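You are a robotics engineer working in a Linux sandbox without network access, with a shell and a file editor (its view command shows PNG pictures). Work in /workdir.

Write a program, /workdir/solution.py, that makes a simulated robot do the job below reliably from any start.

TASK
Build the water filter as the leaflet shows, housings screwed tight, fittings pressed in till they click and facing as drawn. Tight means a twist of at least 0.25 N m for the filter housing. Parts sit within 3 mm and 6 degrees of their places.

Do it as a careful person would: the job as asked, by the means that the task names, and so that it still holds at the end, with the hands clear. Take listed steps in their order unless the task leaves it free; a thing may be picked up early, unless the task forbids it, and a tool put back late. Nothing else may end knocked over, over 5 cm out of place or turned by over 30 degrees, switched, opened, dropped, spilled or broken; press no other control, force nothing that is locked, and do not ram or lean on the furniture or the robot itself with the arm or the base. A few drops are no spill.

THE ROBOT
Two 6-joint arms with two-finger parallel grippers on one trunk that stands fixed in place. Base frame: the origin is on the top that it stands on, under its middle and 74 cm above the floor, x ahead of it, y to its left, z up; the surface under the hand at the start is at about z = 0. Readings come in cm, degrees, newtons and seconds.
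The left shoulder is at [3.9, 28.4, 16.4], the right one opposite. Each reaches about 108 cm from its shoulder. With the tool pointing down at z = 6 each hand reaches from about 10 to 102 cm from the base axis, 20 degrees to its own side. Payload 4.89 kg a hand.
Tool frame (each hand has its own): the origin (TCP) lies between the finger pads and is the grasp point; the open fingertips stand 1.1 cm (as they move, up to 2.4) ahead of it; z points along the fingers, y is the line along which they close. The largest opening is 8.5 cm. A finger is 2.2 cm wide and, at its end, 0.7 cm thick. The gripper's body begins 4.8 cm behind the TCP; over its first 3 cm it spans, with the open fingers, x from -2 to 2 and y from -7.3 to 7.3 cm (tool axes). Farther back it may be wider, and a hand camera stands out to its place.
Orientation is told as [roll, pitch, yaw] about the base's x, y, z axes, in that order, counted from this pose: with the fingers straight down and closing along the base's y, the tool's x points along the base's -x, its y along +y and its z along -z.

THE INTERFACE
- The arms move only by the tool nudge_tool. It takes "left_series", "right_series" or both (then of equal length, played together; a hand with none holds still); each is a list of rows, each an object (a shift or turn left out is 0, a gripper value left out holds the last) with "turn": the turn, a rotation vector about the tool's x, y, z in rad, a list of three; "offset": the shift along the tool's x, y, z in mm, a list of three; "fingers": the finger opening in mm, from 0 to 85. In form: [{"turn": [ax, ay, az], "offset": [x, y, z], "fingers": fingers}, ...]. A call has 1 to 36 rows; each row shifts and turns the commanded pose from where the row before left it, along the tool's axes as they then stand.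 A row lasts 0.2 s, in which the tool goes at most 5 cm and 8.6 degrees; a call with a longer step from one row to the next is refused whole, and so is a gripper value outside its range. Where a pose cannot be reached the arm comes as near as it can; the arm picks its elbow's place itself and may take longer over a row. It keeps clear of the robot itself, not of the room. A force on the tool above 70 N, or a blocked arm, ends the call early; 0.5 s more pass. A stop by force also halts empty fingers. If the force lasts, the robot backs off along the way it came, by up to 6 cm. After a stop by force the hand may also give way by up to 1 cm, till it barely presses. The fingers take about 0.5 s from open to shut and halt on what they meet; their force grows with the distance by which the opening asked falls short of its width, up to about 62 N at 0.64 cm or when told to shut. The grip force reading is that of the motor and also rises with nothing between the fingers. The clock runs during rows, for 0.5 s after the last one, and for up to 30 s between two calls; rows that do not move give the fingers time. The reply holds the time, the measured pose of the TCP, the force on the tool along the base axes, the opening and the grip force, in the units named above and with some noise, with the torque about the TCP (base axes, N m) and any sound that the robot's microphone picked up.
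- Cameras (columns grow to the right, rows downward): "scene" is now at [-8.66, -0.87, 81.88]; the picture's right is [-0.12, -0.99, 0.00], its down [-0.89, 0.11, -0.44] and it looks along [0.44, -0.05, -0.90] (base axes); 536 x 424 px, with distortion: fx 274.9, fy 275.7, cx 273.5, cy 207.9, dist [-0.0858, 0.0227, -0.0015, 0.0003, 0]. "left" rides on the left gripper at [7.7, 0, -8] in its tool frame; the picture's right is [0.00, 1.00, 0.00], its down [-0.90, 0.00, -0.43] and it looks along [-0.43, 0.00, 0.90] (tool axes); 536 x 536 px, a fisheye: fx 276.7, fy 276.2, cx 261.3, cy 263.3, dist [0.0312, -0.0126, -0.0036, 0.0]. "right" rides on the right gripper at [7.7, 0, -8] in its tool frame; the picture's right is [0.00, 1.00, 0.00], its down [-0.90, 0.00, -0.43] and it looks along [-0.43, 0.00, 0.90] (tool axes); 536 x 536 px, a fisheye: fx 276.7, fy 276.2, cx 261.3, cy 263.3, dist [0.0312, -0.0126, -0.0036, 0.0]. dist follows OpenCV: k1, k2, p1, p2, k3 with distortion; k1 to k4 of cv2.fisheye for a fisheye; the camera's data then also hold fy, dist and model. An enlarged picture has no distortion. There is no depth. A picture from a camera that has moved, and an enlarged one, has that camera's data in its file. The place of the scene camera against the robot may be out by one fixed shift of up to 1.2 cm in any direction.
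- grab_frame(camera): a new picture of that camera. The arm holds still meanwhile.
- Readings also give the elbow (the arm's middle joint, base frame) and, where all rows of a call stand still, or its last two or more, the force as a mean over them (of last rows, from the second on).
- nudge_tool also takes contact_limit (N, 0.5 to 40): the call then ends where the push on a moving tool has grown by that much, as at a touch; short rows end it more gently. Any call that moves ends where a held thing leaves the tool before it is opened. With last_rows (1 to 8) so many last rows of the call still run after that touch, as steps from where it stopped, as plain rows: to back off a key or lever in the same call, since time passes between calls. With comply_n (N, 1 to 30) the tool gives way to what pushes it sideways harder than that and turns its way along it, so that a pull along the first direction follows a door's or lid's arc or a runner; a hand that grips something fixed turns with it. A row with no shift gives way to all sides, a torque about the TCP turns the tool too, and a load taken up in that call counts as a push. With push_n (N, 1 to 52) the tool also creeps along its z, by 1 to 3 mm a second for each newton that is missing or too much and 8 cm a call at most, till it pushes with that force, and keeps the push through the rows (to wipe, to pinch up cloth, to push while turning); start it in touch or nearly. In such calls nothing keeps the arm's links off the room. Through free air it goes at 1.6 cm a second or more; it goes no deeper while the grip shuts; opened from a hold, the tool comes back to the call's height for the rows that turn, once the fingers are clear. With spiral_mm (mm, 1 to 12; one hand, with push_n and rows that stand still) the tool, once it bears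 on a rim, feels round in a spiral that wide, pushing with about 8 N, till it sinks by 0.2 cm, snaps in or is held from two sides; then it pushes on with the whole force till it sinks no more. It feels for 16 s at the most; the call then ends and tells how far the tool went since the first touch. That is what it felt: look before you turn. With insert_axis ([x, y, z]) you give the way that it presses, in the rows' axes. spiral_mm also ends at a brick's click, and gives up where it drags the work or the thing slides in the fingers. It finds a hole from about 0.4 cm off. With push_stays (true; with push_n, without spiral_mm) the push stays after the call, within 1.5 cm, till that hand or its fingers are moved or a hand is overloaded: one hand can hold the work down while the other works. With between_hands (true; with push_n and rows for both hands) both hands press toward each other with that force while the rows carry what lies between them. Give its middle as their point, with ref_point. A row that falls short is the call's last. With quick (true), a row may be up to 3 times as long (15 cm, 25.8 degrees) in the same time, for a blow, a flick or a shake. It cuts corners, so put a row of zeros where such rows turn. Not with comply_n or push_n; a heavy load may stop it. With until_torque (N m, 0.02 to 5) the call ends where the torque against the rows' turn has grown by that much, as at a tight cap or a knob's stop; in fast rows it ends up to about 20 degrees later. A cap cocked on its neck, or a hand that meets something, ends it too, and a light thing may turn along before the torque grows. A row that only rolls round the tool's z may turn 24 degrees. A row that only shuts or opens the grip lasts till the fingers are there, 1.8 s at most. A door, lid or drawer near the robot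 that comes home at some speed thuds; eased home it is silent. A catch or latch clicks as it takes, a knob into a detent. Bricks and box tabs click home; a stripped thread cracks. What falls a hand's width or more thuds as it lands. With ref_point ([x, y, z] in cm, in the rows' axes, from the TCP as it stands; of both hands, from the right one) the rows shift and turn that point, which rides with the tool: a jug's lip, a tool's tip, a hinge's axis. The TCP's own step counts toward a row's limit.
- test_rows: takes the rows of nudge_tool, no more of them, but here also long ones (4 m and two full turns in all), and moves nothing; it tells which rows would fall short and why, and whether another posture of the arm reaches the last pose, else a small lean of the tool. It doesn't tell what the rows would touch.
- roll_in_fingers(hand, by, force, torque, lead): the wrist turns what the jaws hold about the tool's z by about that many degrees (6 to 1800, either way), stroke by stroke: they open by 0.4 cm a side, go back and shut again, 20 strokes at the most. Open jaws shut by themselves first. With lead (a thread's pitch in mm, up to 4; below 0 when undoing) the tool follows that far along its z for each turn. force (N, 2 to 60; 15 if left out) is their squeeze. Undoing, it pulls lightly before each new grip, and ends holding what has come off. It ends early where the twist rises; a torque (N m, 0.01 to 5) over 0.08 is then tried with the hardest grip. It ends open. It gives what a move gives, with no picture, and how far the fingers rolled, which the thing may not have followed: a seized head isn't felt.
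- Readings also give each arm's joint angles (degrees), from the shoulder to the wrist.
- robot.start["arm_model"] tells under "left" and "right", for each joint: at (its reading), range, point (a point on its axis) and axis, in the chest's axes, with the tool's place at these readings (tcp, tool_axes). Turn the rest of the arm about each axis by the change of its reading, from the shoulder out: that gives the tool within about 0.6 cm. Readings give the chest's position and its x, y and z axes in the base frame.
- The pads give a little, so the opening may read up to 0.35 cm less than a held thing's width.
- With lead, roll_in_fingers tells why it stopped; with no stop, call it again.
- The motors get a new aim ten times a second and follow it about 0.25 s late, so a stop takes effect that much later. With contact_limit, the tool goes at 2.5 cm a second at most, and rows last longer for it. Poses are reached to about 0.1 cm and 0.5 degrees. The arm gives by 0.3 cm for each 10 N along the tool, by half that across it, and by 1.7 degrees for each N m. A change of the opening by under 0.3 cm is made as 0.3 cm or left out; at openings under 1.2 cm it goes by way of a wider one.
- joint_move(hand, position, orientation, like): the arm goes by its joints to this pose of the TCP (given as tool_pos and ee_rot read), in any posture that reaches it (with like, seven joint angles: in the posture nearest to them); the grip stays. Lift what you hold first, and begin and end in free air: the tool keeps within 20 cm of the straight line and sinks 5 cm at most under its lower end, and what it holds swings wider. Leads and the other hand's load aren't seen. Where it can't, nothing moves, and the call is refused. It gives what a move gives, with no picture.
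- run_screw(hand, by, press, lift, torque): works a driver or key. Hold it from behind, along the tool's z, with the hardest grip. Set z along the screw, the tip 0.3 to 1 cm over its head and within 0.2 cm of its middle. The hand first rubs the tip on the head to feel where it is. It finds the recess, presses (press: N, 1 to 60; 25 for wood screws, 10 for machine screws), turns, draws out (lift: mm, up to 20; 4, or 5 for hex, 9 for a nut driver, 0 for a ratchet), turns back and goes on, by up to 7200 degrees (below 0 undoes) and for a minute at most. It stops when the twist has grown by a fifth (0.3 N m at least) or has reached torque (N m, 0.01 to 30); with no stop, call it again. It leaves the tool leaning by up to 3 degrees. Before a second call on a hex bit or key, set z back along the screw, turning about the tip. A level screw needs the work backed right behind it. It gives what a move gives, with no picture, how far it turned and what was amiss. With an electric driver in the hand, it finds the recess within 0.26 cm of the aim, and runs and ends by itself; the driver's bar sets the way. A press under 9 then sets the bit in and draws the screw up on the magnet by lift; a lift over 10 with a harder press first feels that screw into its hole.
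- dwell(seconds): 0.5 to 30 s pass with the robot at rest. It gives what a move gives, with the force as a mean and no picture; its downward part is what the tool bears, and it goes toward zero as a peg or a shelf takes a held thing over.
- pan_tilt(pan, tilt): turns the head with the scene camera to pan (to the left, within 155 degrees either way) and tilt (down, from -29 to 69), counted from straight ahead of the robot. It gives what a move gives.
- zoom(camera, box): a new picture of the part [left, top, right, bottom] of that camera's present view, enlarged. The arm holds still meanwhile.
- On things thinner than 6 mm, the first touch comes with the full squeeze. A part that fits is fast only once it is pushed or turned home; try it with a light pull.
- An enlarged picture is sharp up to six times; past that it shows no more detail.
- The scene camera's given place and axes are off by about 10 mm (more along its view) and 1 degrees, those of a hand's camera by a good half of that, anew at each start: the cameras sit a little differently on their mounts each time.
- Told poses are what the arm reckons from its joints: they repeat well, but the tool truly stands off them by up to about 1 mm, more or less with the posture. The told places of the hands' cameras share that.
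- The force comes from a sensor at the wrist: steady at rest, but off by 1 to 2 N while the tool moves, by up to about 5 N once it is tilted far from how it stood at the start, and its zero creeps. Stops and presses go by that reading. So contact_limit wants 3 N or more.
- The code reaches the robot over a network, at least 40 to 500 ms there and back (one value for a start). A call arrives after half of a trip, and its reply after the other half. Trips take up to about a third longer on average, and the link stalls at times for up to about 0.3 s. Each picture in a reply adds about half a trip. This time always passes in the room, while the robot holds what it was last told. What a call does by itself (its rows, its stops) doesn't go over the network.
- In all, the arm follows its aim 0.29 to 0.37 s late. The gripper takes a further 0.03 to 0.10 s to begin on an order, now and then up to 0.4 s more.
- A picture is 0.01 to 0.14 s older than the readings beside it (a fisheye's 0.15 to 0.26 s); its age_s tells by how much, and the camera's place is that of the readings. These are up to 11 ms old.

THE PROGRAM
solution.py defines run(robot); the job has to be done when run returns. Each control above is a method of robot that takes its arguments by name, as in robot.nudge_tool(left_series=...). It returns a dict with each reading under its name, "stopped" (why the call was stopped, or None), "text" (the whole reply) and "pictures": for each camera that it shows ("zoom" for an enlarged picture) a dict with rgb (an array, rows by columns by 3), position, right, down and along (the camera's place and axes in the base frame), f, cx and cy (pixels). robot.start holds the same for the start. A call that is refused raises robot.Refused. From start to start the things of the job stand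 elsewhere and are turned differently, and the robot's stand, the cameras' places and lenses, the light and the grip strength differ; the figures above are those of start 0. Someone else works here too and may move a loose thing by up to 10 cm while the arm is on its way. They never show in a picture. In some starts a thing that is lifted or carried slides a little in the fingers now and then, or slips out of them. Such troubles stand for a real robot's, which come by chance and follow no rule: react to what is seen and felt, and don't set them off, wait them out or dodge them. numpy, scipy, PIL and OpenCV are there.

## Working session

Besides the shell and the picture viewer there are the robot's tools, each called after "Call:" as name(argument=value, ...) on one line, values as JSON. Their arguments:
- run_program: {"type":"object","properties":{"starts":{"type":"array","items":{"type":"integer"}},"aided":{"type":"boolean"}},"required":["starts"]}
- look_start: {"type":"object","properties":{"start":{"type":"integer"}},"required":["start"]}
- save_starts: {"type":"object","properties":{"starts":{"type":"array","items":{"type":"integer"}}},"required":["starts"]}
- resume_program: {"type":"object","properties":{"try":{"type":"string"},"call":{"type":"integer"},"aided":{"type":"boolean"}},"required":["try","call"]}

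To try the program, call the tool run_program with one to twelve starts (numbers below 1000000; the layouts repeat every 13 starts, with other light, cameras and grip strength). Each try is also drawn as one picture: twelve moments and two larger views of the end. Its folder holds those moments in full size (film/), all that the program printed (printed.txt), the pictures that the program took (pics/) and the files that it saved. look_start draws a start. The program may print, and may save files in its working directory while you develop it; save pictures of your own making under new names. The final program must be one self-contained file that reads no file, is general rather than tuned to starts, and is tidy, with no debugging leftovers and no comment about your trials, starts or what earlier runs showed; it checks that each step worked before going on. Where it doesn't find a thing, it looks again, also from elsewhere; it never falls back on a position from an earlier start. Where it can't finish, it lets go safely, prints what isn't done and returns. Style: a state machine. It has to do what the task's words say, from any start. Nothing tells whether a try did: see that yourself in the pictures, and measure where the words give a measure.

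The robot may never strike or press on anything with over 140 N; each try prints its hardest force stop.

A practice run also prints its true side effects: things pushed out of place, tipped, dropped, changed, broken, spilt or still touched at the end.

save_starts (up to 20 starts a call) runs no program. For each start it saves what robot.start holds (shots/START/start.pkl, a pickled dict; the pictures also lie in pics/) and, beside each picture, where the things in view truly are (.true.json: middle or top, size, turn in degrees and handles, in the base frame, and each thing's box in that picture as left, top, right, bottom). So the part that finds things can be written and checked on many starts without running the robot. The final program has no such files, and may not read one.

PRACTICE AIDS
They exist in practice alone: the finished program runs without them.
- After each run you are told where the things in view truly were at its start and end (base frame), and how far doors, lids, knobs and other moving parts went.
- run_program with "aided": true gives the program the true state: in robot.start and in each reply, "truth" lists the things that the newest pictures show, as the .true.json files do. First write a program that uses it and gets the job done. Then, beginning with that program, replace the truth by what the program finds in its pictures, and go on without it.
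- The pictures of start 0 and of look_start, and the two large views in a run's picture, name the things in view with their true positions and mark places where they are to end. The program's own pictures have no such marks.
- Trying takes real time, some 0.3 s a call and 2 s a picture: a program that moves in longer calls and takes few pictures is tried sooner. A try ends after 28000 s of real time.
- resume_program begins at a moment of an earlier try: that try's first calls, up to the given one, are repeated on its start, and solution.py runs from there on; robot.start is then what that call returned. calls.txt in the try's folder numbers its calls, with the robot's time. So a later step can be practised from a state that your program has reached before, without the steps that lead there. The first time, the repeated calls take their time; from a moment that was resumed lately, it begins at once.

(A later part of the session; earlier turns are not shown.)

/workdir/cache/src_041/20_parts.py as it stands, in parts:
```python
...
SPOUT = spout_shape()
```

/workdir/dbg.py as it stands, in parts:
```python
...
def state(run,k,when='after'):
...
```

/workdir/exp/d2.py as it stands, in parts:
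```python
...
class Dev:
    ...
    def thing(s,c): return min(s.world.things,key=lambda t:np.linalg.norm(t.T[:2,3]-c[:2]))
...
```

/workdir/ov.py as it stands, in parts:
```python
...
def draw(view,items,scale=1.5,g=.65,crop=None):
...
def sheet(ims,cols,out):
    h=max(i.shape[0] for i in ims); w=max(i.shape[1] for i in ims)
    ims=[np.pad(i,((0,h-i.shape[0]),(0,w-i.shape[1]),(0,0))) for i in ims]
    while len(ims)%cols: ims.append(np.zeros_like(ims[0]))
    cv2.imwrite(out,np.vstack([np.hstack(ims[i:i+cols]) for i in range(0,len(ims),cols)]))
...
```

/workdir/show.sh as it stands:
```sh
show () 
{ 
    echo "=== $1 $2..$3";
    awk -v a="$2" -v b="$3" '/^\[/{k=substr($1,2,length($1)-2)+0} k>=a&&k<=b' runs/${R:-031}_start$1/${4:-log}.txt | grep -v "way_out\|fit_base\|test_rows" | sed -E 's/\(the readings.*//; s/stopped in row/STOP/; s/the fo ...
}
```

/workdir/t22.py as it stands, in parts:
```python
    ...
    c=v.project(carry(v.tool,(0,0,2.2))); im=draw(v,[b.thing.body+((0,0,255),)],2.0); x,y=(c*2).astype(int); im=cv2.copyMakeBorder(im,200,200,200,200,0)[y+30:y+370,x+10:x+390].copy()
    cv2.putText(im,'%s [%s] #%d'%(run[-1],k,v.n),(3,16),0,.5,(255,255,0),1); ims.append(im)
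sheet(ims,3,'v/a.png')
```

View /workdir/v/a.png

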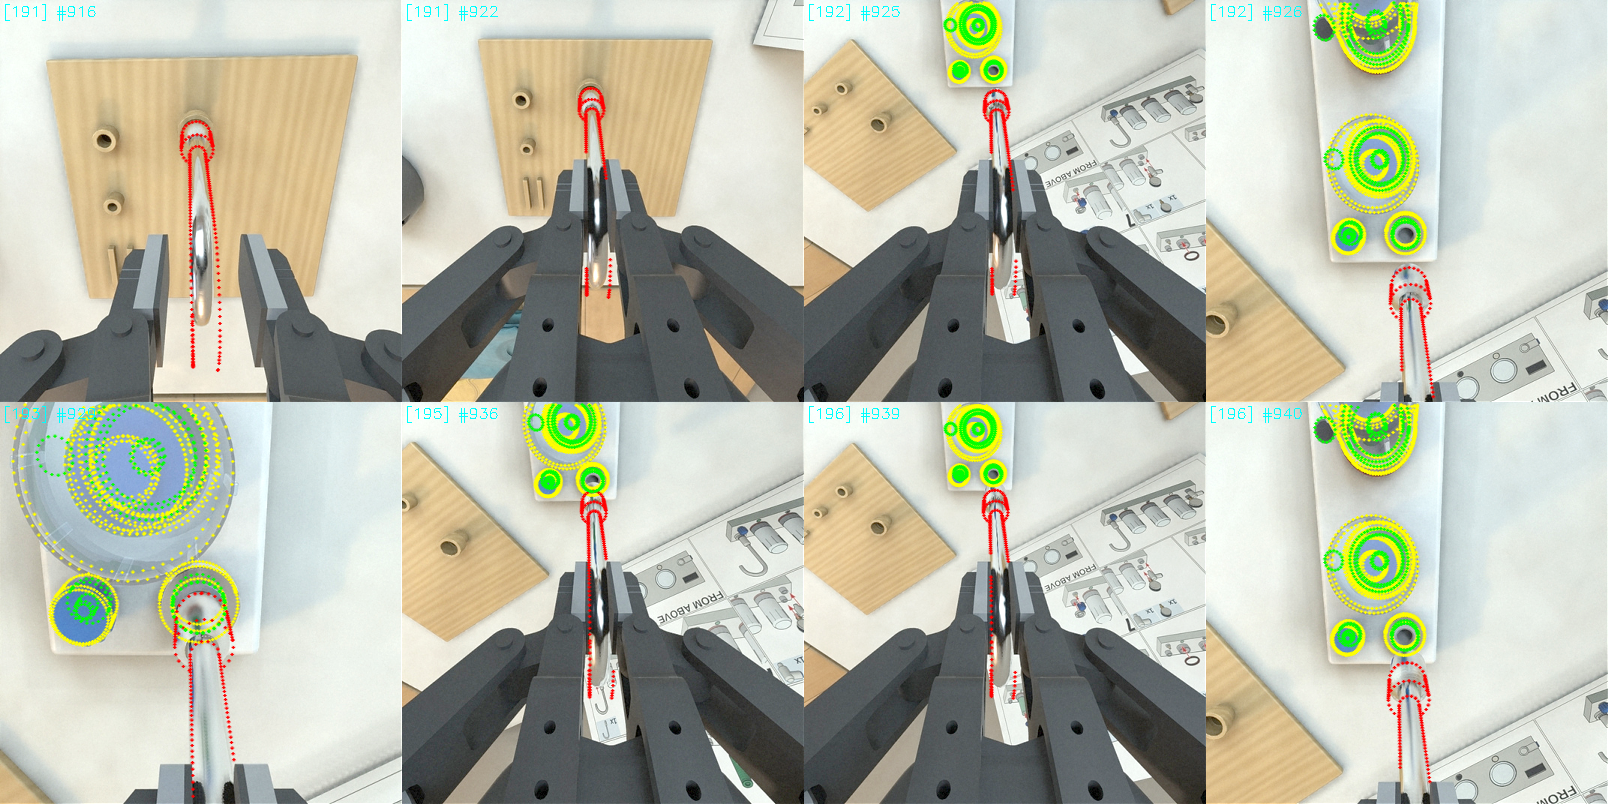

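```bash
cd /workdir; S=1.2 C=3 python3 dbg.py 042_start119 190 191 193 2>&1 | tail -3; grep -h "spout 0\.\|fit in pick" runs/04[12]_start*/log.txt | grep -A1 "spout" | grep -v "^--" | tail -60 | cut -c1-120
```

```text
      fit in pick moved [-0.    0.02  0.  ] [-0. -0. -0.] agree 0.83 vis 0.76 0.83 | true [29.2, 28.5, 2.1] t0 y-90.0 er
          spout 0.79 [ 36.49 -28.86   1.26] t0.0 y-90  
      fit in pick moved [ 0.03  0.06 -0.  ] [ 0.  -0.   0.4] agree 0.75 vis 0.91 0.75 
          spout 0.77 [ 37.74 -28.59   1.3 ] t0.0 y-92 
      fit in pick moved [-0.04 -0.    0.  ] [-0. -0.  0.] agree 0.81 vis 0.77 0.81 | true [29.7, 26.7, 2.1] t0 y-85.0 er
          spout 0.83 [ 31.32 -28.85   1.26] t0.0 y-95 
      fit in pick moved [0.02 0.03 0.  ] [-0.  0. -0.] agree 0.79 vis 0.78 0.79 | true [25.5, 21.1, 2.1] t0 y-89.0 err [
          spout 0.85 [ 31.55 -28.99   1.21] t0.0 y-94  
      fit in pick moved [-0.02  0.02 -0.  ] [-0.  -0.1 -0.4] agree 0.69 vis 0.90 0.69 
          spout 0.79 [ 36.43 -28.85   1.29] t0.0 y-89 
      fit in pick moved [-0.04  0.01  0.  ] [ 0. -0.  0.] agree 0.80 vis 0.78 0.80 | true [29.2, 20.7, 2.1] t0 y-90.0 er
          spout 0.80 [ 36.73 -28.78   1.21] t0.0 y-89  
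      fit in pick moved [-0.02  0.09 -0.  ] [ 0.   0.1 -0.4] agree 0.68 vis 0.90 0.68 
          spout 0.81 [ 35.53 -18.29   1.24] t0.0 y-87 
      fit in pick moved [-0.05  0.04  0.  ] [-0. -0. -0.] agree 0.86 vis 0.76 0.86 | true [30.2, 37.9, 2.1] t0 y-88.0 er
          spout 0.78 [ 35.67 -18.39   1.31] t0.0 y-88  
      fit in pick moved [ 0.07 -0.03 -0.  ] [-0.  -0.2 -0.9] agree 0.50 vis 0.92 0.50 
          spout 0.80 [ 36.61 -28.7    1.25] t0.0 y-91 
      fit in pick moved [-0.02 -0.01  0.  ] [-0. -0. -0.] agree 0.83 vis 0.77 0.83 | true [29.2, 20.7, 2.1] t0 y-90.0 er
          spout 0.82 [ 36.7  -28.91   1.24] t0.0 y-90  
      fit in pick moved [-0.09  0.08 -0.  ] [-0.   0.  -0.4] agree 0.67 vis 0.90 0.67 
          spout 0.79 [ 31.36 -23.73   1.36] t0.0 y-94 
      fit in pick moved [ 0.09 -0.05  0.  ] [-0. -0.  0.] agree 0.80 vis 0.76 0.80 | true [24.2, 25.7, 2.1] t0 y-90.0 er
          spout 0.77 [ 31.59 -23.79   1.21] t0.0 y-94  
      fit in pick moved [-0.01  0.08 -0.  ] [-0.  -0.1 -0.5] agree 0.66 vis 0.89 0.66 
          spout 0.83 [ 36.87 -20.49   1.34] t0.0 y-90 
      fit in pick moved [-0.07  0.05  0.  ] [ 0. -0. -0.] agree 0.82 vis 0.77 0.82 | true [29.2, 30.7, 2.1] t0 y-90.0 er
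          spout 0.84 [ 36.88 -20.44   1.21] t0.0 y-90  
      fit in pick moved [-0.03  0.01 -0.  ] [-0.  -0.  -0.8] agree 0.79 vis 0.87 0.79 
          spout 0.82 [ 36.41 -28.65   1.24] t0.0 y-91 
      fit in pick moved [-0.04 -0.02  0.  ] [ 0. -0. -0.] agree 0.79 vis 0.77 0.79 | true [29.2, 20.7, 2.1] t0 y-90.0 er
          spout 0.80 [ 36.47 -28.58   1.34] t0.0 y-90  
      fit in pick moved [ 0.02  0.09 -0.  ] [ 0.  -0.  -0.7] agree 0.77 vis 0.90 0.77 
          spout 0.75 [ 34.59 -27.41   1.  ] t0.0 y-88 
      fit in pick moved [-0.05  0.02  0.  ] [ 0. -0. -0.] agree 0.83 vis 0.77 0.83 | true [29.2, 28.5, 2.1] t0 y-90.0 er
          spout 0.83 [ 34.77 -27.42   1.33] t0.0 y-83  
      fit in pick moved [-0.06 -0.03 -0.  ] [-0.  -0.   0.2] agree 0.80 vis 0.95 0.80 
          spout 0.83 [ 36.51 -28.74   1.27] t0.0 y-91 
      fit in pick moved [-0.02  0.05  0.  ] [-0. -0. -0.] agree 0.82 vis 0.76 0.82 | true [30.5, 35.8, 2.1] t0 y-91.0 er
          spout 0.78 [ 36.51 -28.48   1.  ] t0.0 y-90  
      fit in pick moved [-0.02  0.1  -0.  ] [0.  0.1 0.8] agree 0.76 vis 0.85 0.76 
          spout 0.65 [40.    4.84  1.07] t90.9 y30  (3.1s)
          spout 0.68 [40.1   4.78  1.2 ] t92.2 y30  
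      fit in pick moved [-0.09 -0.02  0.  ] [-0.   0.  -0.4] agree 0.70 vis 0.72 0.70 
          spout 0.67 [45.31 -2.46  2.72] t99.6 y16  (57.8s)
          spout 0.66 [45.58 -2.49  2.36] t97.8 y17  
      fit in pick moved [ 0.07  0.1  -0.  ] [ 0.  -0.  -0.8] agree 0.73 vis 0.89 0.73 
          spout 0.58 [45.81 -2.36  2.26] t96.8 y18  
          spout 0.69 [46.4  -2.11  1.23] t92.2 y21  (3.5s)
      fit in pick moved [-0.09 -0.08 -0.  ] [ 0.   0.  -0.7] agree 0.65 vis 1.00 0.65 
          spout 0.77 [46.75 -1.84  1.1 ] t92.9 y18  
          spout 0.73 [42.64  1.03  1.03] t90.4 y37  (67.6s)
          spout 0.73 [42.69  1.01  1.13] t92.6 y35  
          spout 0.72 [40.6   3.38  1.22] t92.6 y40  (3.4s)
          spout 0.81 [40.86  3.7   1.11] t92.6 y39  
      fit in pick moved [-0.01  0.    0.  ] [ 0.  0. -0.] agree 0.76 vis 0.72 0.76 
          spout 0.81 [ 36.55 -28.74   1.3 ] t0.0 y-90 
      fit in pick moved [-0.06  0.01  0.  ] [-0. -0. -0.] agree 0.83 vis 0.78 0.83 | true [29.2, 20.7, 2.1] t0 y-90.0 er
          spout 0.79 [ 36.54 -28.67   1.43] t0.0 y-90  
      fit in pick moved [-0.06  0.03 -0.  ] [-0.   0.1 -0.2] agree 0.67 vis 0.89 0.67 
```

View /workdir/v/a.png

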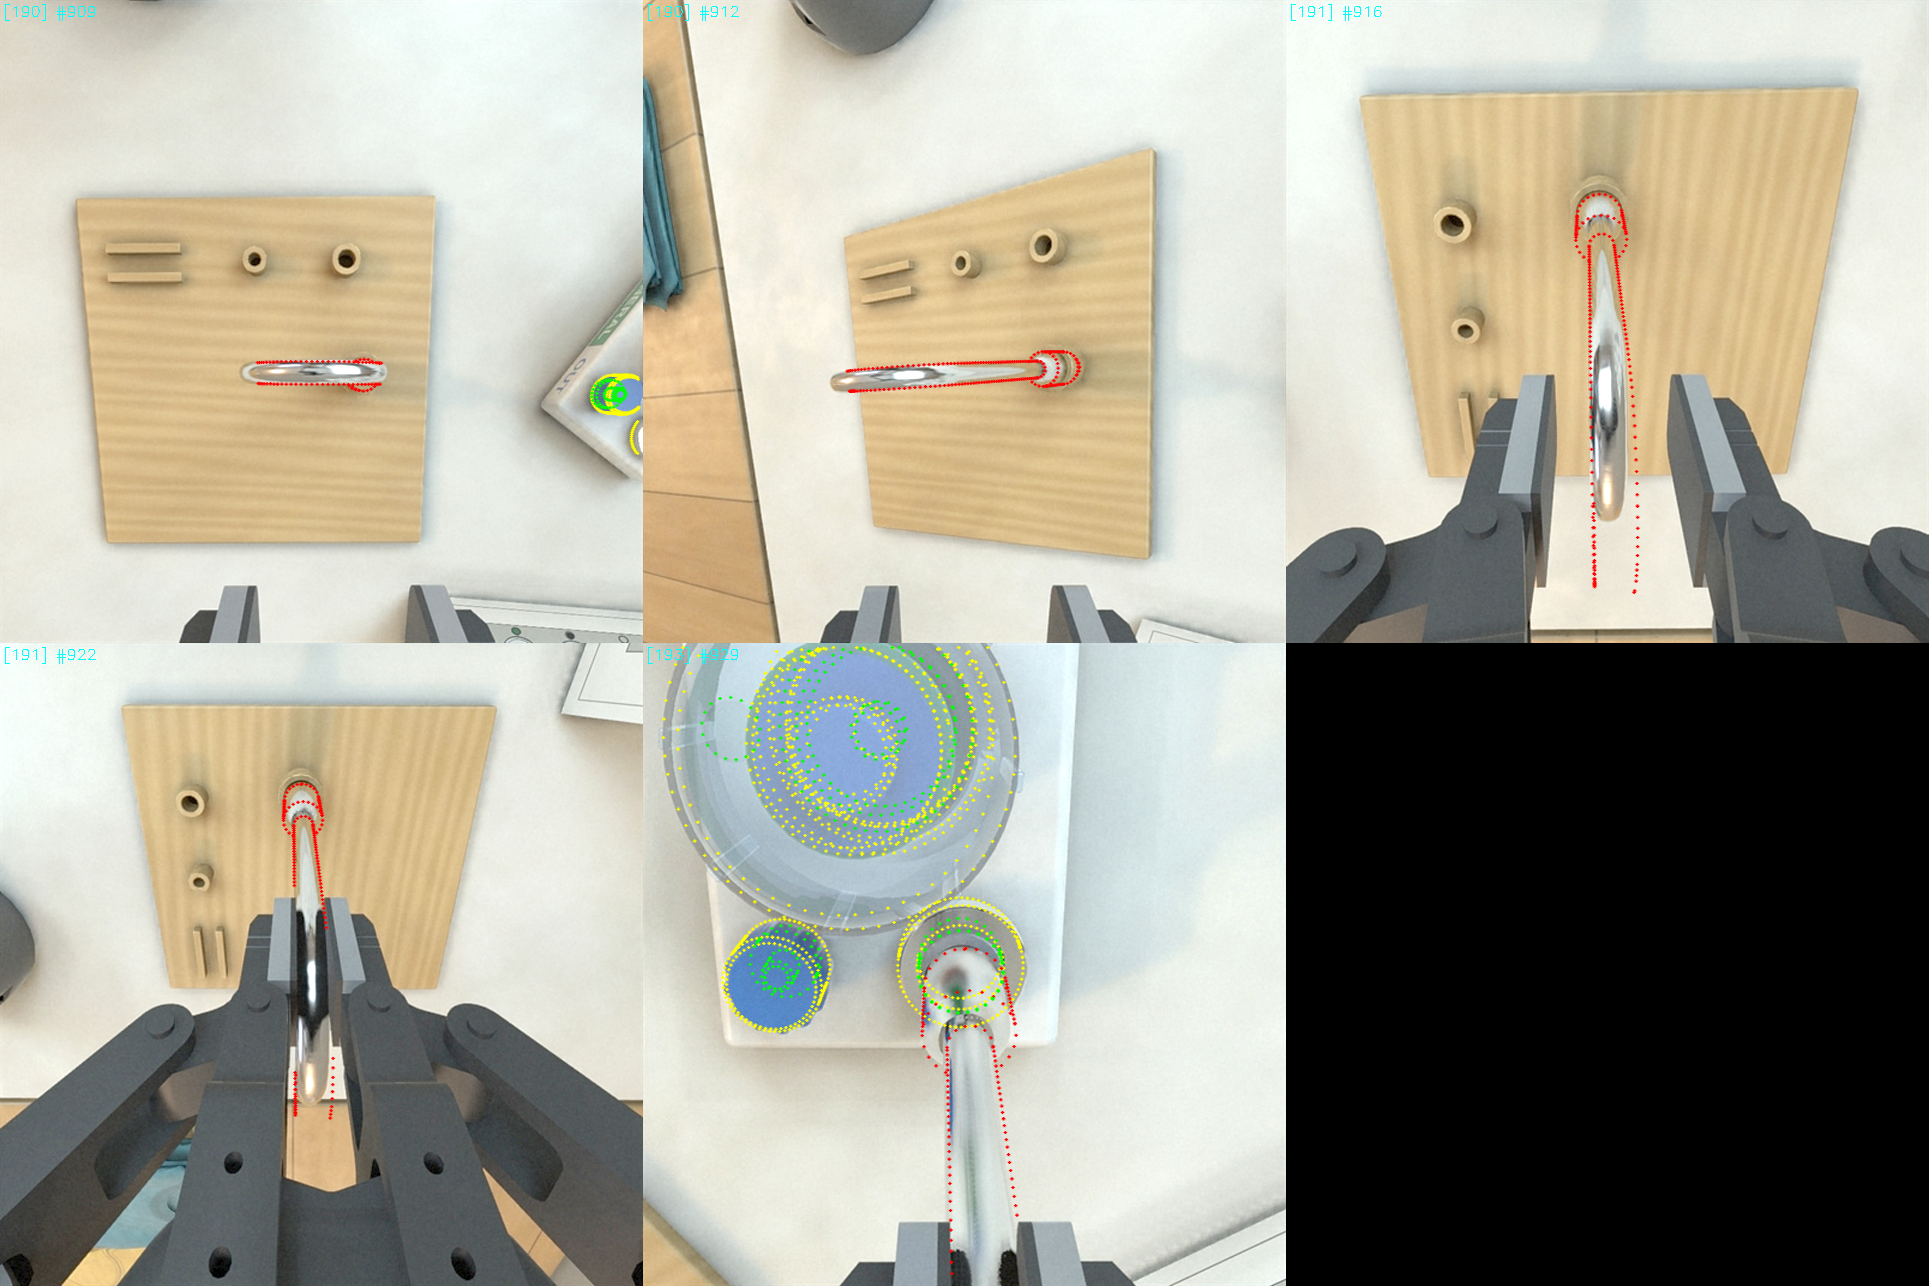

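```bash
cd /workdir; ls -d runs/042_start*; for d in runs/042_start*; do echo $d $(grep -E "^\[[0-9]+\] (pick|align) .* spout$" $d/log.txt | head -2 | cut -d' ' -f1,2); done; grep -n "spout\|SPOUT" src/*.py | cut -c1-220
```

```text
runs/042_start108
runs/042_start109
runs/042_start110
runs/042_start111
runs/042_start112
runs/042_start113
runs/042_start115
runs/042_start116
runs/042_start117
runs/042_start118
runs/042_start119
runs/042_start121
runs/042_start108 [219] pick [221] align
runs/042_start109
runs/042_start110 [217] pick [219] align
runs/042_start111 [244] pick [246] align
runs/042_start112 [216] pick [218] align
runs/042_start113 [204] pick [206] align
runs/042_start115 [193] pick [195] align
runs/042_start116 [216] pick [218] align
runs/042_start117 [214] pick [216] align
runs/042_start118 [224] pick [226] align
runs/042_start119 [191] pick [193] align
runs/042_start121 [202] pick [204] align
src/20_parts.py:5:PORTS = {'elbow': (-14.3, -2.4), 'gauge': (-14.3, 2.4), 'knob': (14.3, -2.7), 'spout': (14.3, 2.0)}
src/20_parts.py:14:    for port, outer, bore in (('elbow', 1.0, 0.575), ('gauge', 0.85, 0.425), ('spout', 1.1, 0.675)):
src/20_parts.py:29:def spout_shape():
src/20_parts.py:56:SPOUT = spout_shape()
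src/35_finding.py:130:    Kind('spout', SPOUT, 'any', 1, [STANDING, (90, 90), (90, -90)], is_round=False))}
src/60_plan.py:38:    SPOUT: [pinch((0.55, 0, 13.15), Y, 1.0, 1.2 * Z, (0, 15), [1.2]),
src/60_plan.py:119:            + fitting('knob', 'knob', 3.84, 1.21) + fitting('collar', 'spout', SLAB_TOP, 1.4, fit=None)
src/60_plan.py:120:            + fitting('spout', 'spout', 3.4, 1.2))
src/60_plan.py:125:    ('gauge', 'right', (-7.8, 0, 1.4), 1.2), ('spout', 'right', (-0.5, 6.8, 1.4), 1.6, 2.8))]
src/60_plan.py:129:    GAUGE: [(90, 0, 0), (90, 180, 0)], ELBOW: [(90, 85, 0), (90, -85, 0)], SPOUT: [(90, 90, 0), (90, -90, 0)]}
```

```bash
cd /workdir; cat > t60.py <<'E'
from dbg import *
ims=[]
for run,ks in (('042_start119',(191,193)),('042_start115',(193,195)),('042_start121',(202,204))):
    for k in ks:
        b,V=state(run,k)
        for i,v in enumerate(V[:2 if k==ks[0] else 1]):
            if k==ks[0] and i==0: T=state(run,k,'before')[0].thing.T
            else: T=b.thing.T
            im=draw(v,[(SPOUT,T,(0,0,255))],1.0); cv2.putText(im,'%s [%s] #%d'%(run[-3:],k,v.n),(3,16),0,.5,(255,0,0),1); ims.append(im)
sheet(ims,3,'v/a.png')
E
python3 t60.py; export R=042; source show.sh; show 115 192 198 detail 200 | grep -v zoom; sed -n 1,60p src/60_plan.py
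```

```text
=== 115 192..198
[192] locate #912 t1443 real2260 spout
   #914 nudge l n16  f -> [48.05, 35.95, 45.96] [0.2, -0.2, -0.2] w4.00 g0 F[0.6, -1.1, 0.4] M[0.17, 0.06, -0.02]  
   #916 nudge r n7  f -> [36.87, -26.39, 32.23] [-0.2, 11.9, 0.1] w3.20 g0 F[0.3, 1.2, 0.8] M[-0.15, -0.01, 0.01]  
   #919 nudge r n11  f -> [45.34, -36.42, 25.12] [-12.5, 44.7, -52.1] w3.20 g0 F[0.5, 2.0, 0.8] M[-0.24, -0.02, 0.2]  
      detect ['spout'] any=(False,)
          spout 0.77 [ 31.59 -23.79   1.21] t0.0 y-94  
[193] pick #920 t1453 real2271 spout
      first_move spout n2 1.11 right w1.00 gcost0.00 lean0 open2.6 -> spout lean0 
   #921 nudge r n1  f26.0 -> [45.33, -36.41, 25.12] [-12.5, 44.6, -52.1] w2.60 g0 F[0.6, 1.7, 0.6] M[-0.2, 0.02, 0.19]  
   #923 nudge r n14  f -> [31.6, -24.27, 20.85] [0.0, 0.2, -94.2] w2.60 g0 F[-0.5, 0.4, 0.9] M[-0.06, -0.09, -0.02]  
      fit in pick moved [-0.01  0.08 -0.  ] [-0.  -0.1 -0.5] agree 0.66 vis 0.89 0.66 
   #925 nudge r n2  f -> [31.49, -24.31, 20.85] [0.0, 0.2, -94.2] w2.60 g0 F[-0.4, 0.6, 0.9] M[-0.09, -0.1, -0.03]  
   #926 nudge r n11 {'contact_limit': 6} f -> [31.52, -24.3, 15.56] [0.0, 0.2, -94.2] w2.60 g0 F[-0.3, 0.6, 0.8] M[-0.08, -0.05, -0.01]  
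   #927 nudge r n1  f0.0 -> [31.52, -24.29, 15.58] [-0.1, 0.2, -94.2] w1.00 g51 F[-0.2, 0.9, 0.8] M[-0.1, 0.02, 0.0]  
   #928 nudge r n5  f -> [31.5, -24.31, 18.75] [0.0, 0.2, -94.2] w1.00 g50 F[0.1, 0.6, -0.9] M[-0.08, -0.01, -0.04]  
      measure_grip 0.60 d[ 0.2   0.   -0.12] r[-0.1  1.4  0.2] w1.00 at [ 31.56 -23.52   4.48] t1.6 y-94  
[194] bring #929 t1467 real2283 spout
      first_move spout n2 1.09 right w1.00 gcost0.00 lean0 open1.0 -> spout lean1 
   #931 nudge r n24  f -> [36.57, 4.52, 29.43] [-0.6, -1.1, 23.1] w1.00 g51 F[-0.2, 0.8, 0.1] M[-0.09, -0.04, -0.02]  
      measure_grip 0.70 d[ 0.1   0.02 -0.08] r[-0.2  0.6  0.2] w1.00 at [36.28  4.25 15.1 ] t0.6 y23  
[195] align #933 t1474 real2292 spout
   #934 nudge r n2  f -> [36.78, 4.42, 29.39] [-0.6, -1.1, 23.1] w1.00 g51 F[0.0, 0.6, -0.5] M[-0.07, -0.02, -0.03]  
   #935 nudge r n21 {'contact_limit': 6} f -> [36.81, 4.37, 19.34] [-0.4, -1.4, 23.1] w1.00 g51 F[0.4, 0.8, -0.3] M[-0.1, 0.04, -0.01]  
      measure_grip 0.76 d[ 0.15  0.03 -0.11] r[-0.1  1.   0.2] w1.00 at [36.52  4.17  5.04] t0.5 y23  
      refit moved [-0.06 -0.03 -0.01] score 0.68 vis 0.11 
   #937 nudge r n2  f -> [36.5, 4.37, 19.29] [-0.4, -1.4, 23.1] w1.00 g50 F[0.0, 0.9, -0.3] M[-0.13, -0.01, -0.04]  
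[196] insert #937 t1482 real2300 spout
   #938 nudge r n11 {'contact_limit': 5} f -> [36.53, 4.37, 17.71] [-0.3, -1.3, 23.1] w1.00 g51 F[0.1, 1.1, 1.7] M[-0.11, 0.07, -0.02] STOP 11 (right hand): contact
[197] push #938 t1485 real2306 spout
   #939 nudge r n9 {'contact_limit': 25} f -> [36.6, 4.38, 17.59] [-0.2, -1.2, 23.1] w1.00 g51 F[0.1, 0.9, 0.0] M[-0.02, 0.13, -0.02] STOP 8 (right hand): contact
      heard snap #939
   #940 nudge r n1  f -> [36.6, 4.38, 17.59] [-0.2, -1.2, 23.1] w1.00 g51 F[-0.1, 0.3, -2.0] M[0.0, 0.1, -0.02]  
[198] release #940 t1488 real2318 spout
   #941 nudge r n1  f17.0 -> [36.51, 4.4, 17.61] [-0.4, -1.7, 23.1] w1.68 g0 F[-0.8, 0.6, 0.2] M[-0.07, -0.14, -0.02]  
   #942 nudge r n7  f -> [36.39, 4.34, 22.94] [-0.4, -1.7, 23.1] w1.68 g0 F[0.1, 0.5, -0.3] M[-0.06, -0.01, -0.05]  
      release at [36.24  4.21  3.4 ] t0.3 y23 height -0.01 
# ------------------------------------------------------------------- choosing grasps and places

STEEPEST, LIFT, LET_GO, SHOVE = 72, 3.2, 0.7, 6.0
MOVE_COST, UNSURE_COST, GUESS = 1.0, 2.5, 0.2
ANY_LEAN, BITES = (0, 15, 30, 38, 45, 52, 60, 75, 90), (0.15, 0.4, 0.8, 1.2)


def pinch(point, closing, width, line, leans=ANY_LEAN, bites=BITES, cost=0.0, sides=(0, -0.55, 0.55)):
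    """Where the pads may bear on a part: along the line through the point. The tool leans from the
    part's axis by one of the leans, its fingertips pass the point by one of the bites, and the
    point lies off the pads' middle by one of the sides."""
    return np.array(point, float), closing, width, line, leans, bites, cost, sides


PINCHES = {
    GASKET: [pinch((0, 2.32, 0.35), Y, 0.72, 0.15 * Z, [0], [0.24]),
             pinch((0, 2.32, 0.25), Y, 0.72, 0.15 * Z, (-60, -40, -20, 0, 20, 40, 60), (0.35, 0.7), 0.4),
             pinch((0, 2.36, 0.33), Y, 0.6, 0.08 * Z, (-35, -20, 20, 35), [0.1], 0.4, (-0.85, 0.85)),
             pinch((2.46, 0, 0.25), Z, 0.5, 0.2 * Y, (-45, 0, 45), (0.35, 0.7), 0.4)],
    CARTRIDGE: [pinch((0, 0, z), Y, 3.3, 1.3 * Z, ANY_LEAN, BITES[1:], cost) for z, cost in ((7.2, 0), (5.5, 0.1))],
    PLUG: [pinch((0, 0, 1.75), Y, 1.58, 0.55 * Z, bites=(0.0, 0.2, 0.45)),
           pinch((0, 0, 0.95), Y, 2.98, 0.15 * Z, (0, 30, 45, 60, 75, 90, 105, 120, 135, 150, 180), (0.25, 0.5), 0.3)],
    HOUSING: [pinch((0, 0, z), Y, 5.3, 1.3 * Z, leans, BITES[1:], cost) for z, leans, cost in
              ((8.2, ANY_LEAN, 0), (6.0, ANY_LEAN, 0.1), (1.5, (120, 135, 150), 0.3))],
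    GAUGE: [pinch(DIAL, X, 1.7, 1.2 * Z, (0, 15, 30, 50, 70), (0.4, 0.9)), pinch(DIAL, Y, 3.78, 0.8 * X, cost=0.2),
            *(pinch(DIAL, turn(X, slant) @ Y, 3.78, 0.8 * X, (45, 60, 75, 90), (0.15, 0.6), 0.4) for slant in (-50, -25, 25, 50)),
            pinch((0, 0, 3.05), Z, 6.09, 0.3 * Y, (0, 15, 30, 45, 135, 150, 165, 180), (0.3, 0.55), 0.5),
            pinch((0, 0, 1.15), Y, 1.32, 0.6 * Z, (60, 75, 90, 105, 120), (0.3, 0.55), 0.6)],
    ELBOW: [pinch((0, 0, 2.9), Y, 2.0, 1.0 * Z, ANY_LEAN + (105, 120)),
            pinch((0, 0, 2.0), Y, 2.0, 0.8 * Z, (135, 150, 180), (0.3, 0.6), 0.2),
            pinch((1.04, 0, 3.03), X, 4.08, 0.55 * Z, ANY_LEAN + (105, 120), (0.25, 0.5), 0.2),
            pinch((0, 0, 1.5), X, 2.0, 0.3 * Z, (60, 75, 90, 105, 120), (0.3, 0.6), 0.4),
            pinch((2.2, 0, 3.03), Z, 1.58, 0.6 * X, (45, 60, 75, 90), (0.3, 0.6), 0.4),
            pinch((0, 0, 2.1), Z, 4.2, 0.4 * Y, (45, 60, 75, 90, 105, 120, 135), (0.3, 0.6), 0.4)],
    KNOB: [pinch((0, 0, 1.2), Y, 2.44, 0.65 * Z, bites=(0.15, 0.4, 0.65)),
           pinch((0, 0, 0.7), Y, 2.44, 0.65 * Z, (120, 135, 150, 180), (0.15, 0.4))],
    COLLAR: [pinch((0, 0, 0.55), Y, 3.3, 0.4 * Z, (0, 10, 20, 45, 60, 75), (0.15, 0.35))],
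    SPOUT: [pinch((0.55, 0, 13.15), Y, 1.0, 1.2 * Z, (0, 15), [1.2]),
            *(pinch((0, 0, z), X, 1.0, 1.3 * Z, (45, 60, 90), cost=0.5) for z in (7, 9.5))]}


class Grasp:
    """The tool's pose in a part's frame, the width between the pads there, how poor the hold is,
    and how far back along its axis the hand is clear of the part.

    A sure grasp, which is one by the part's first pinch, holds it true enough to hook it on or click it in."""

    _known = {}

    def __init__(self, G, width, cost=0.0, approach=3.0, is_sure=False):
        self.G, self.width, self.cost, self.approach, self.is_sure = G, width, cost, approach, is_sure

    @classmethod
    def all_of(cls, kind):
        if kind.shape not in cls._known:
            cls._known[kind.shape] = [grasp for k, each in enumerate(PINCHES[kind.shape])
                                      for grasp in cls.of_pinch(kind, k == 0, *each)]
        return cls._known[kind.shape]

    @classmethod
```

View /workdir/v/a.png

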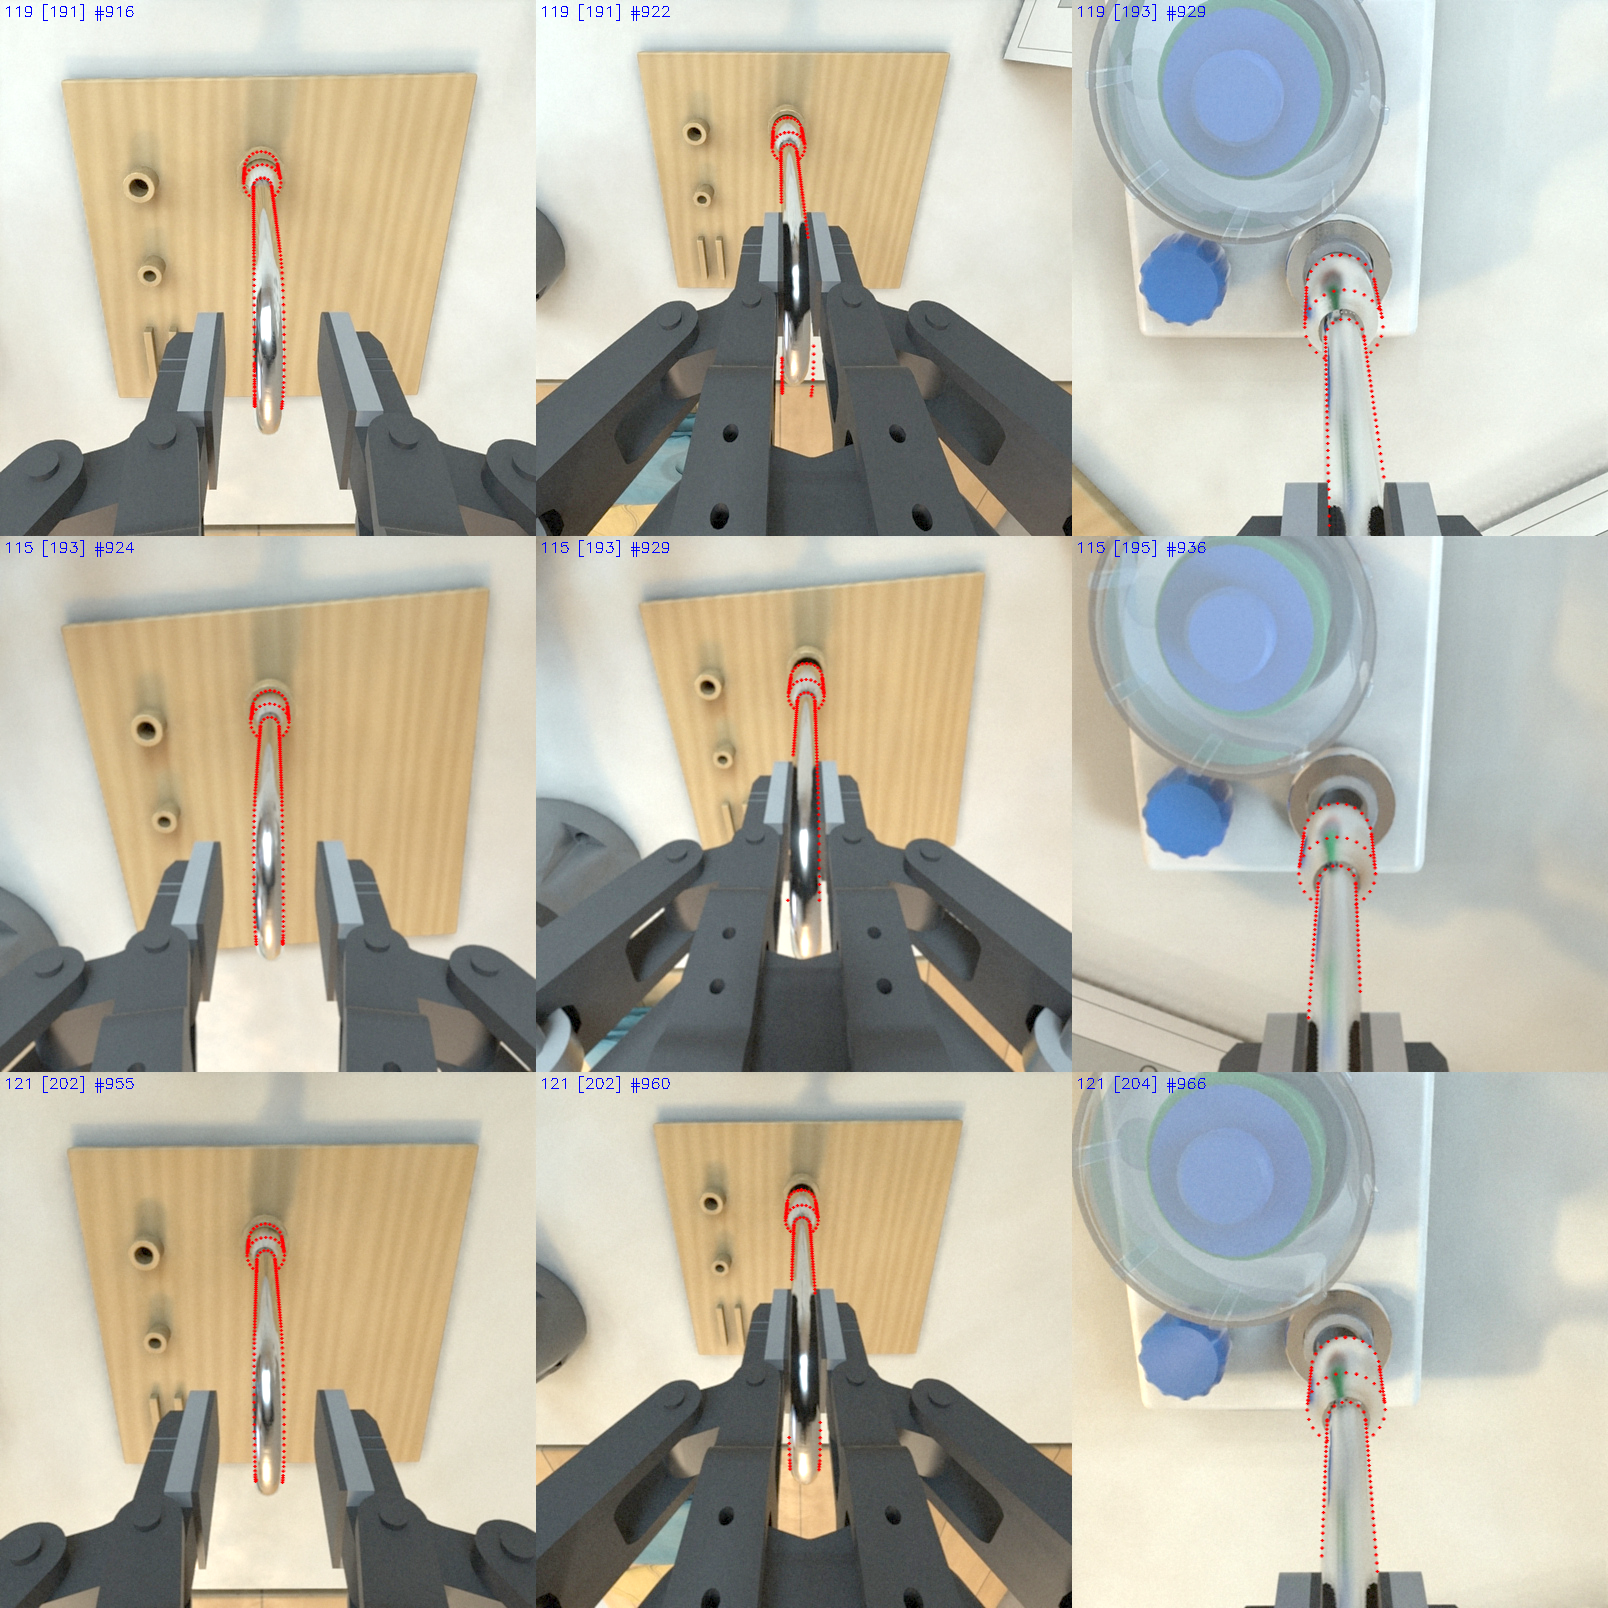

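```bash
cd /workdir; cat src/30_vision.py | sed -n 95,260p
```

```text
            way, strength = 0.5 * np.arctan2(2 * xy, xx - yy), np.sqrt(np.hypot(xx - yy, 2 * xy))
            pixels, step = self.pixels(), np.dstack([np.cos(way), np.sin(way)])
            ridge = (strength >= sample(strength, pixels + step)) & (strength >= sample(strength, pixels - step))
            clear = ridge * strength ** 2 / (strength ** 2 + (1.5 * EDGE_STRENGTH) ** 2)
            planes, skip = [], 1 + int(key / 4)
            for k in range(8):
                plane = (clear * np.exp(-(np.sin(way - k * np.pi / 8) / 0.4) ** 4)).astype(np.float32)
                plane = cv2.dilate(plane, np.ones((skip, skip)))[skip // 2::skip, skip // 2::skip]
                for axis in (0, 1):
                    plane = np.max([np.roll(plane, d, axis) * np.float32(np.exp(-0.5 * (d * skip / key) ** 2))
                                    for d in range(-int(2 * key / skip), int(2 * key / skip) + 1)], axis=0)
                planes.append(self.masked(cv2.resize(plane, clear.shape[::-1])))
            self.cache[key] = np.array(planes)
        return self.cache[key]

    def paint_plane(self, paint):
        """How well each pixel fits a paint."""
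        if paint not in self.cache:
            red, green, blue = np.moveaxis(self.tones - np.log(self.camera.white + 16), 2, 0)
            fits = np.clip(PAINTS[paint](red - green, blue - green, green), 0, 1)
            self.cache[paint] = self.masked(fits.astype(np.float32))
        return self.cache[paint]

    def pixels(self):
        return np.dstack(np.meshgrid(*(np.arange(n + 1, dtype=np.float32) for n in self.limit)))

    def masked(self, plane):
        """The plane in per cent, with a frame round it; the frame and whatever the robot covers tell nothing."""
        if 'robot' not in self.cache:
            coarse = self.pixels()[4::8, 4::8]
            covered = self.hidden(self.on_plane(coarse, 0).reshape(-1, 3)).reshape(coarse.shape[:2])
            self.cache['robot'] = cv2.resize(np.uint8(covered), plane.shape[::-1]) > 0
        return np.pad(np.where(self.cache['robot'], UNKNOWN, np.uint8(100 * plane + 0.5)), 1, constant_values=UNKNOWN)

    def indices(self, places, offsets):
        """Where each offset from each place shows, as indices into a framed plane."""
        places = carry(inverse(self.T), places).astype(np.float32)[:, None]
        offsets = (offsets @ self.T[:3, :3]).astype(np.float32)
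        scale = np.float32(self.f) / np.maximum(places[..., 2] + offsets[:, 2], np.float32(1))
        column, row = (np.clip((places[..., k] + offsets[:, k]) * scale + np.float32(self.middle[k] + 1.5),
                               0, int(self.limit[k]) + 2).astype(np.int32) for k in (0, 1))
        return row * int(self.limit[0] + 3) + column


def sample(image, pixels):
    pixels = np.asarray(pixels, np.float32)
    return cv2.remap(image, pixels[..., 0], pixels[..., 1], cv2.INTER_LINEAR, borderMode=cv2.BORDER_REPLICATE)


class Outline:
    """The lines of a shape that show in a view, as points in the shape's frame.

    side is 1 or -1 where a line parts the shape from what lies behind it (the sign tells on which
    side the shape is), and 0 on inner lines."""

    def __init__(self, view, shape, T, others=()):
        self.view = view
        eye = carry(inverse(T), view.eye)
        points, along = shape.contour(eye)
        normal = cross(along, unit(points - eye))
        keep = (np.linalg.norm(normal, axis=1) > 0.15) & view.inside(view.project(carry(T, points)))
        keep[keep] = shape.opaque.first_hit(eye, points[keep], 0.025) > 1
        self.expected = max(keep.sum(), 1)
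        keep[keep] = ~view.hidden(carry(T, points[keep]), others)
        self.points, self.along = points[keep], along[keep]
        nudge = 0.16 * unit(normal[keep])
        self.side = (np.isfinite(shape.first_hit(eye, self.points - nudge)).astype(int)
                     - np.isfinite(shape.first_hit(eye, self.points + nudge)))

    def match(self, T, reach, tint=None):
        """Looks across each line for the nearest clear edge, about `reach` far.

        With a tint (weights of red, green and blue), an outer line only takes an edge at which the
        tint is higher on the shape's side. Returns the points, the directions in which they have
        to move, how far, and how clear the edge was."""
        view, points = self.view, carry(T, self.points)
        if not len(points):
            return points, points, np.zeros(0), np.zeros(0)
        normal = unit(cross(self.along @ T[:3, :3].T, points - view.eye))
        pixels = view.project(points)
        forward = unit(view.project(points + 0.01 * self.along @ T[:3, :3].T) - pixels)
        stride = (view.project(points + 0.01 * normal) - pixels) / 0.01
        sideways = forward[:, ::-1] * (1, -1)
        scale = (stride * sideways).sum(axis=1)
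        sideways, scale = sideways * np.sign(scale)[:, None], np.abs(scale)
        spread = np.maximum(reach * scale, 1.2)[:, None]
        half = int(min(2.5 * spread.max(), 70)) + 3
        steps = np.arange(-half, half + 1.0)
        line = pixels[:, None] + sideways[:, None] * steps[:, None]
        tones = sum(sample(view.tones, line + shift * forward[:, None]) for shift in (-1.7, 0, 1.7)) / 3
        rise = tones[:, 2:] - tones[:, :-2]
        strength = np.linalg.norm(rise, axis=2)
        peak = (strength[:, 1:-1] >= strength[:, 2:]) & (strength[:, 1:-1] > strength[:, :-2])
        clear = peak * strength[:, 1:-1] ** 2 / (strength[:, 1:-1] ** 2 + EDGE_STRENGTH ** 2)
        if tint is not None:
            agrees = -self.side[:, None] * (rise[:, 1:-1] @ unit(tint)) / (strength[:, 1:-1] + 1e-6)
            clear = clear * np.where(self.side[:, None] == 0, 1, np.clip(0.4 + 2.5 * agrees, 0.1, 1))
        rows = np.arange(len(points))
        best = (clear * np.exp(-0.5 * (steps[2:-2] / spread) ** 2)).argmax(axis=1)
        before, here, after = (strength[rows, best + k] for k in range(3))
        offset = steps[2:-2][best] + np.clip((after - before) / np.maximum(4 * here - 2 * (before + after), 1e-6), -1, 1)
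        weight = clear[rows, best] * np.exp(-0.5 * (offset / (1.5 * spread[:, 0])) ** 2)
        return points, normal, offset / scale, weight


def robust_solve(lever, miss, weight, reach, stiffness, drift):
    """The step that best moves edge points by `miss`, against springs that hold the unknowns at home."""
    step = np.zeros(lever.shape[1])
    for width in (2.0, 1.0, 0.6):
        w = weight / (1 + ((miss - lever @ step) / (width * reach)) ** 2) / max(reach, 0.08) ** 2
        step = np.linalg.solve(lever.T @ (w[:, None] * lever) + np.diag(stiffness),
                               lever.T @ (w * miss) - stiffness * drift)
    return step


def fit(shape, T, views, reaches, slack, others=(), tint=None, axes=None):
    """Moves a shape until its lines lie on the edges of the views.

    slack tells how far it may be off: three shifts and three turns, along the given axes."""
    axes = np.eye(3) if axes is None else axes
    stiffness = 4 / (np.array(slack, float) * np.repeat([1, np.pi / 180], 3) + 1e-6) ** 2
    drift = np.zeros(6)
    for reach in reaches:
        outlines = [Outline(view, shape, T, others) for view in views]
        for _ in range(2):
            points, normal, miss, weight = map(np.concatenate, zip(*(o.match(T, reach, tint) for o in outlines)))
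            centre = carry(T, shape.centre)
            lever = np.c_[normal @ axes, cross(points - centre, normal) @ axes]
            step = robust_solve(lever, miss, weight, reach, stiffness, drift)
            drift += step
            T = twisted(T, np.r_[axes @ step[:3], axes @ step[3:]], centre)
    return T


def agreement(shape, T, views, others=(), tint=None, reach=0.05):
    """The share of a shape's visible lines that lie on edges, and the share that is visible."""
    outlines = [Outline(view, shape, T, others) for view in views]
    weight = np.concatenate([o.match(T, reach, tint)[3] for o in outlines])
    worth = np.concatenate([np.where(o.side == 0, 0.5, 1) for o in outlines])
    return weight @ worth / (worth.sum() + 5), len(weight) / sum(o.expected for o in outlines)


def refit(shape, T, views, slack, others=()):
    """Fits a shape that is known to within a few mm. Returns its agreement and its pose.

    If much of it shows and yet it fits badly, the fit is tried from places round about as well."""
    found = []
    for shift in [0 * Z, *ring(0 * Z, Z, 0.2)[::2], *ring(0 * Z, Z, 0.45)]:
        seen = fit(shape, shifted(T, shift), views, [0.15, 0.08, 0.05, 0.03], slack, others)
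        on_edges, visible = agreement(shape, seen, views, others)
        found.append((on_edges - 0.1 * np.linalg.norm((seen - T)[:3, 3]), seen))
        if on_edges > 0.76 or (visible < 0.2 and len(found) == 1):
            break
    return max(found, key=lambda pair: pair[0])


def painted(shape, T, views, paint, others=(), points=None):
    """The share of a shape's visible bulk, or of the given points on its outside, that has the paint."""
    found = []
    for view in views:
        seen = carry(T, shape.core() if points is None else points[shape.first_hit(carry(inverse(T), view.eye), points, 0.05) > 1])
        seen = seen[view.inside(view.project(seen)) & ~view.hidden(seen, others)]
        found.append(view.paint_plane(paint).ravel()[view.indices(seen, np.zeros((1, 3)))].ravel())
    found = np.concatenate(found)
    return (found.sum() / 100 + 0.8) / (len(found) + 2)
```

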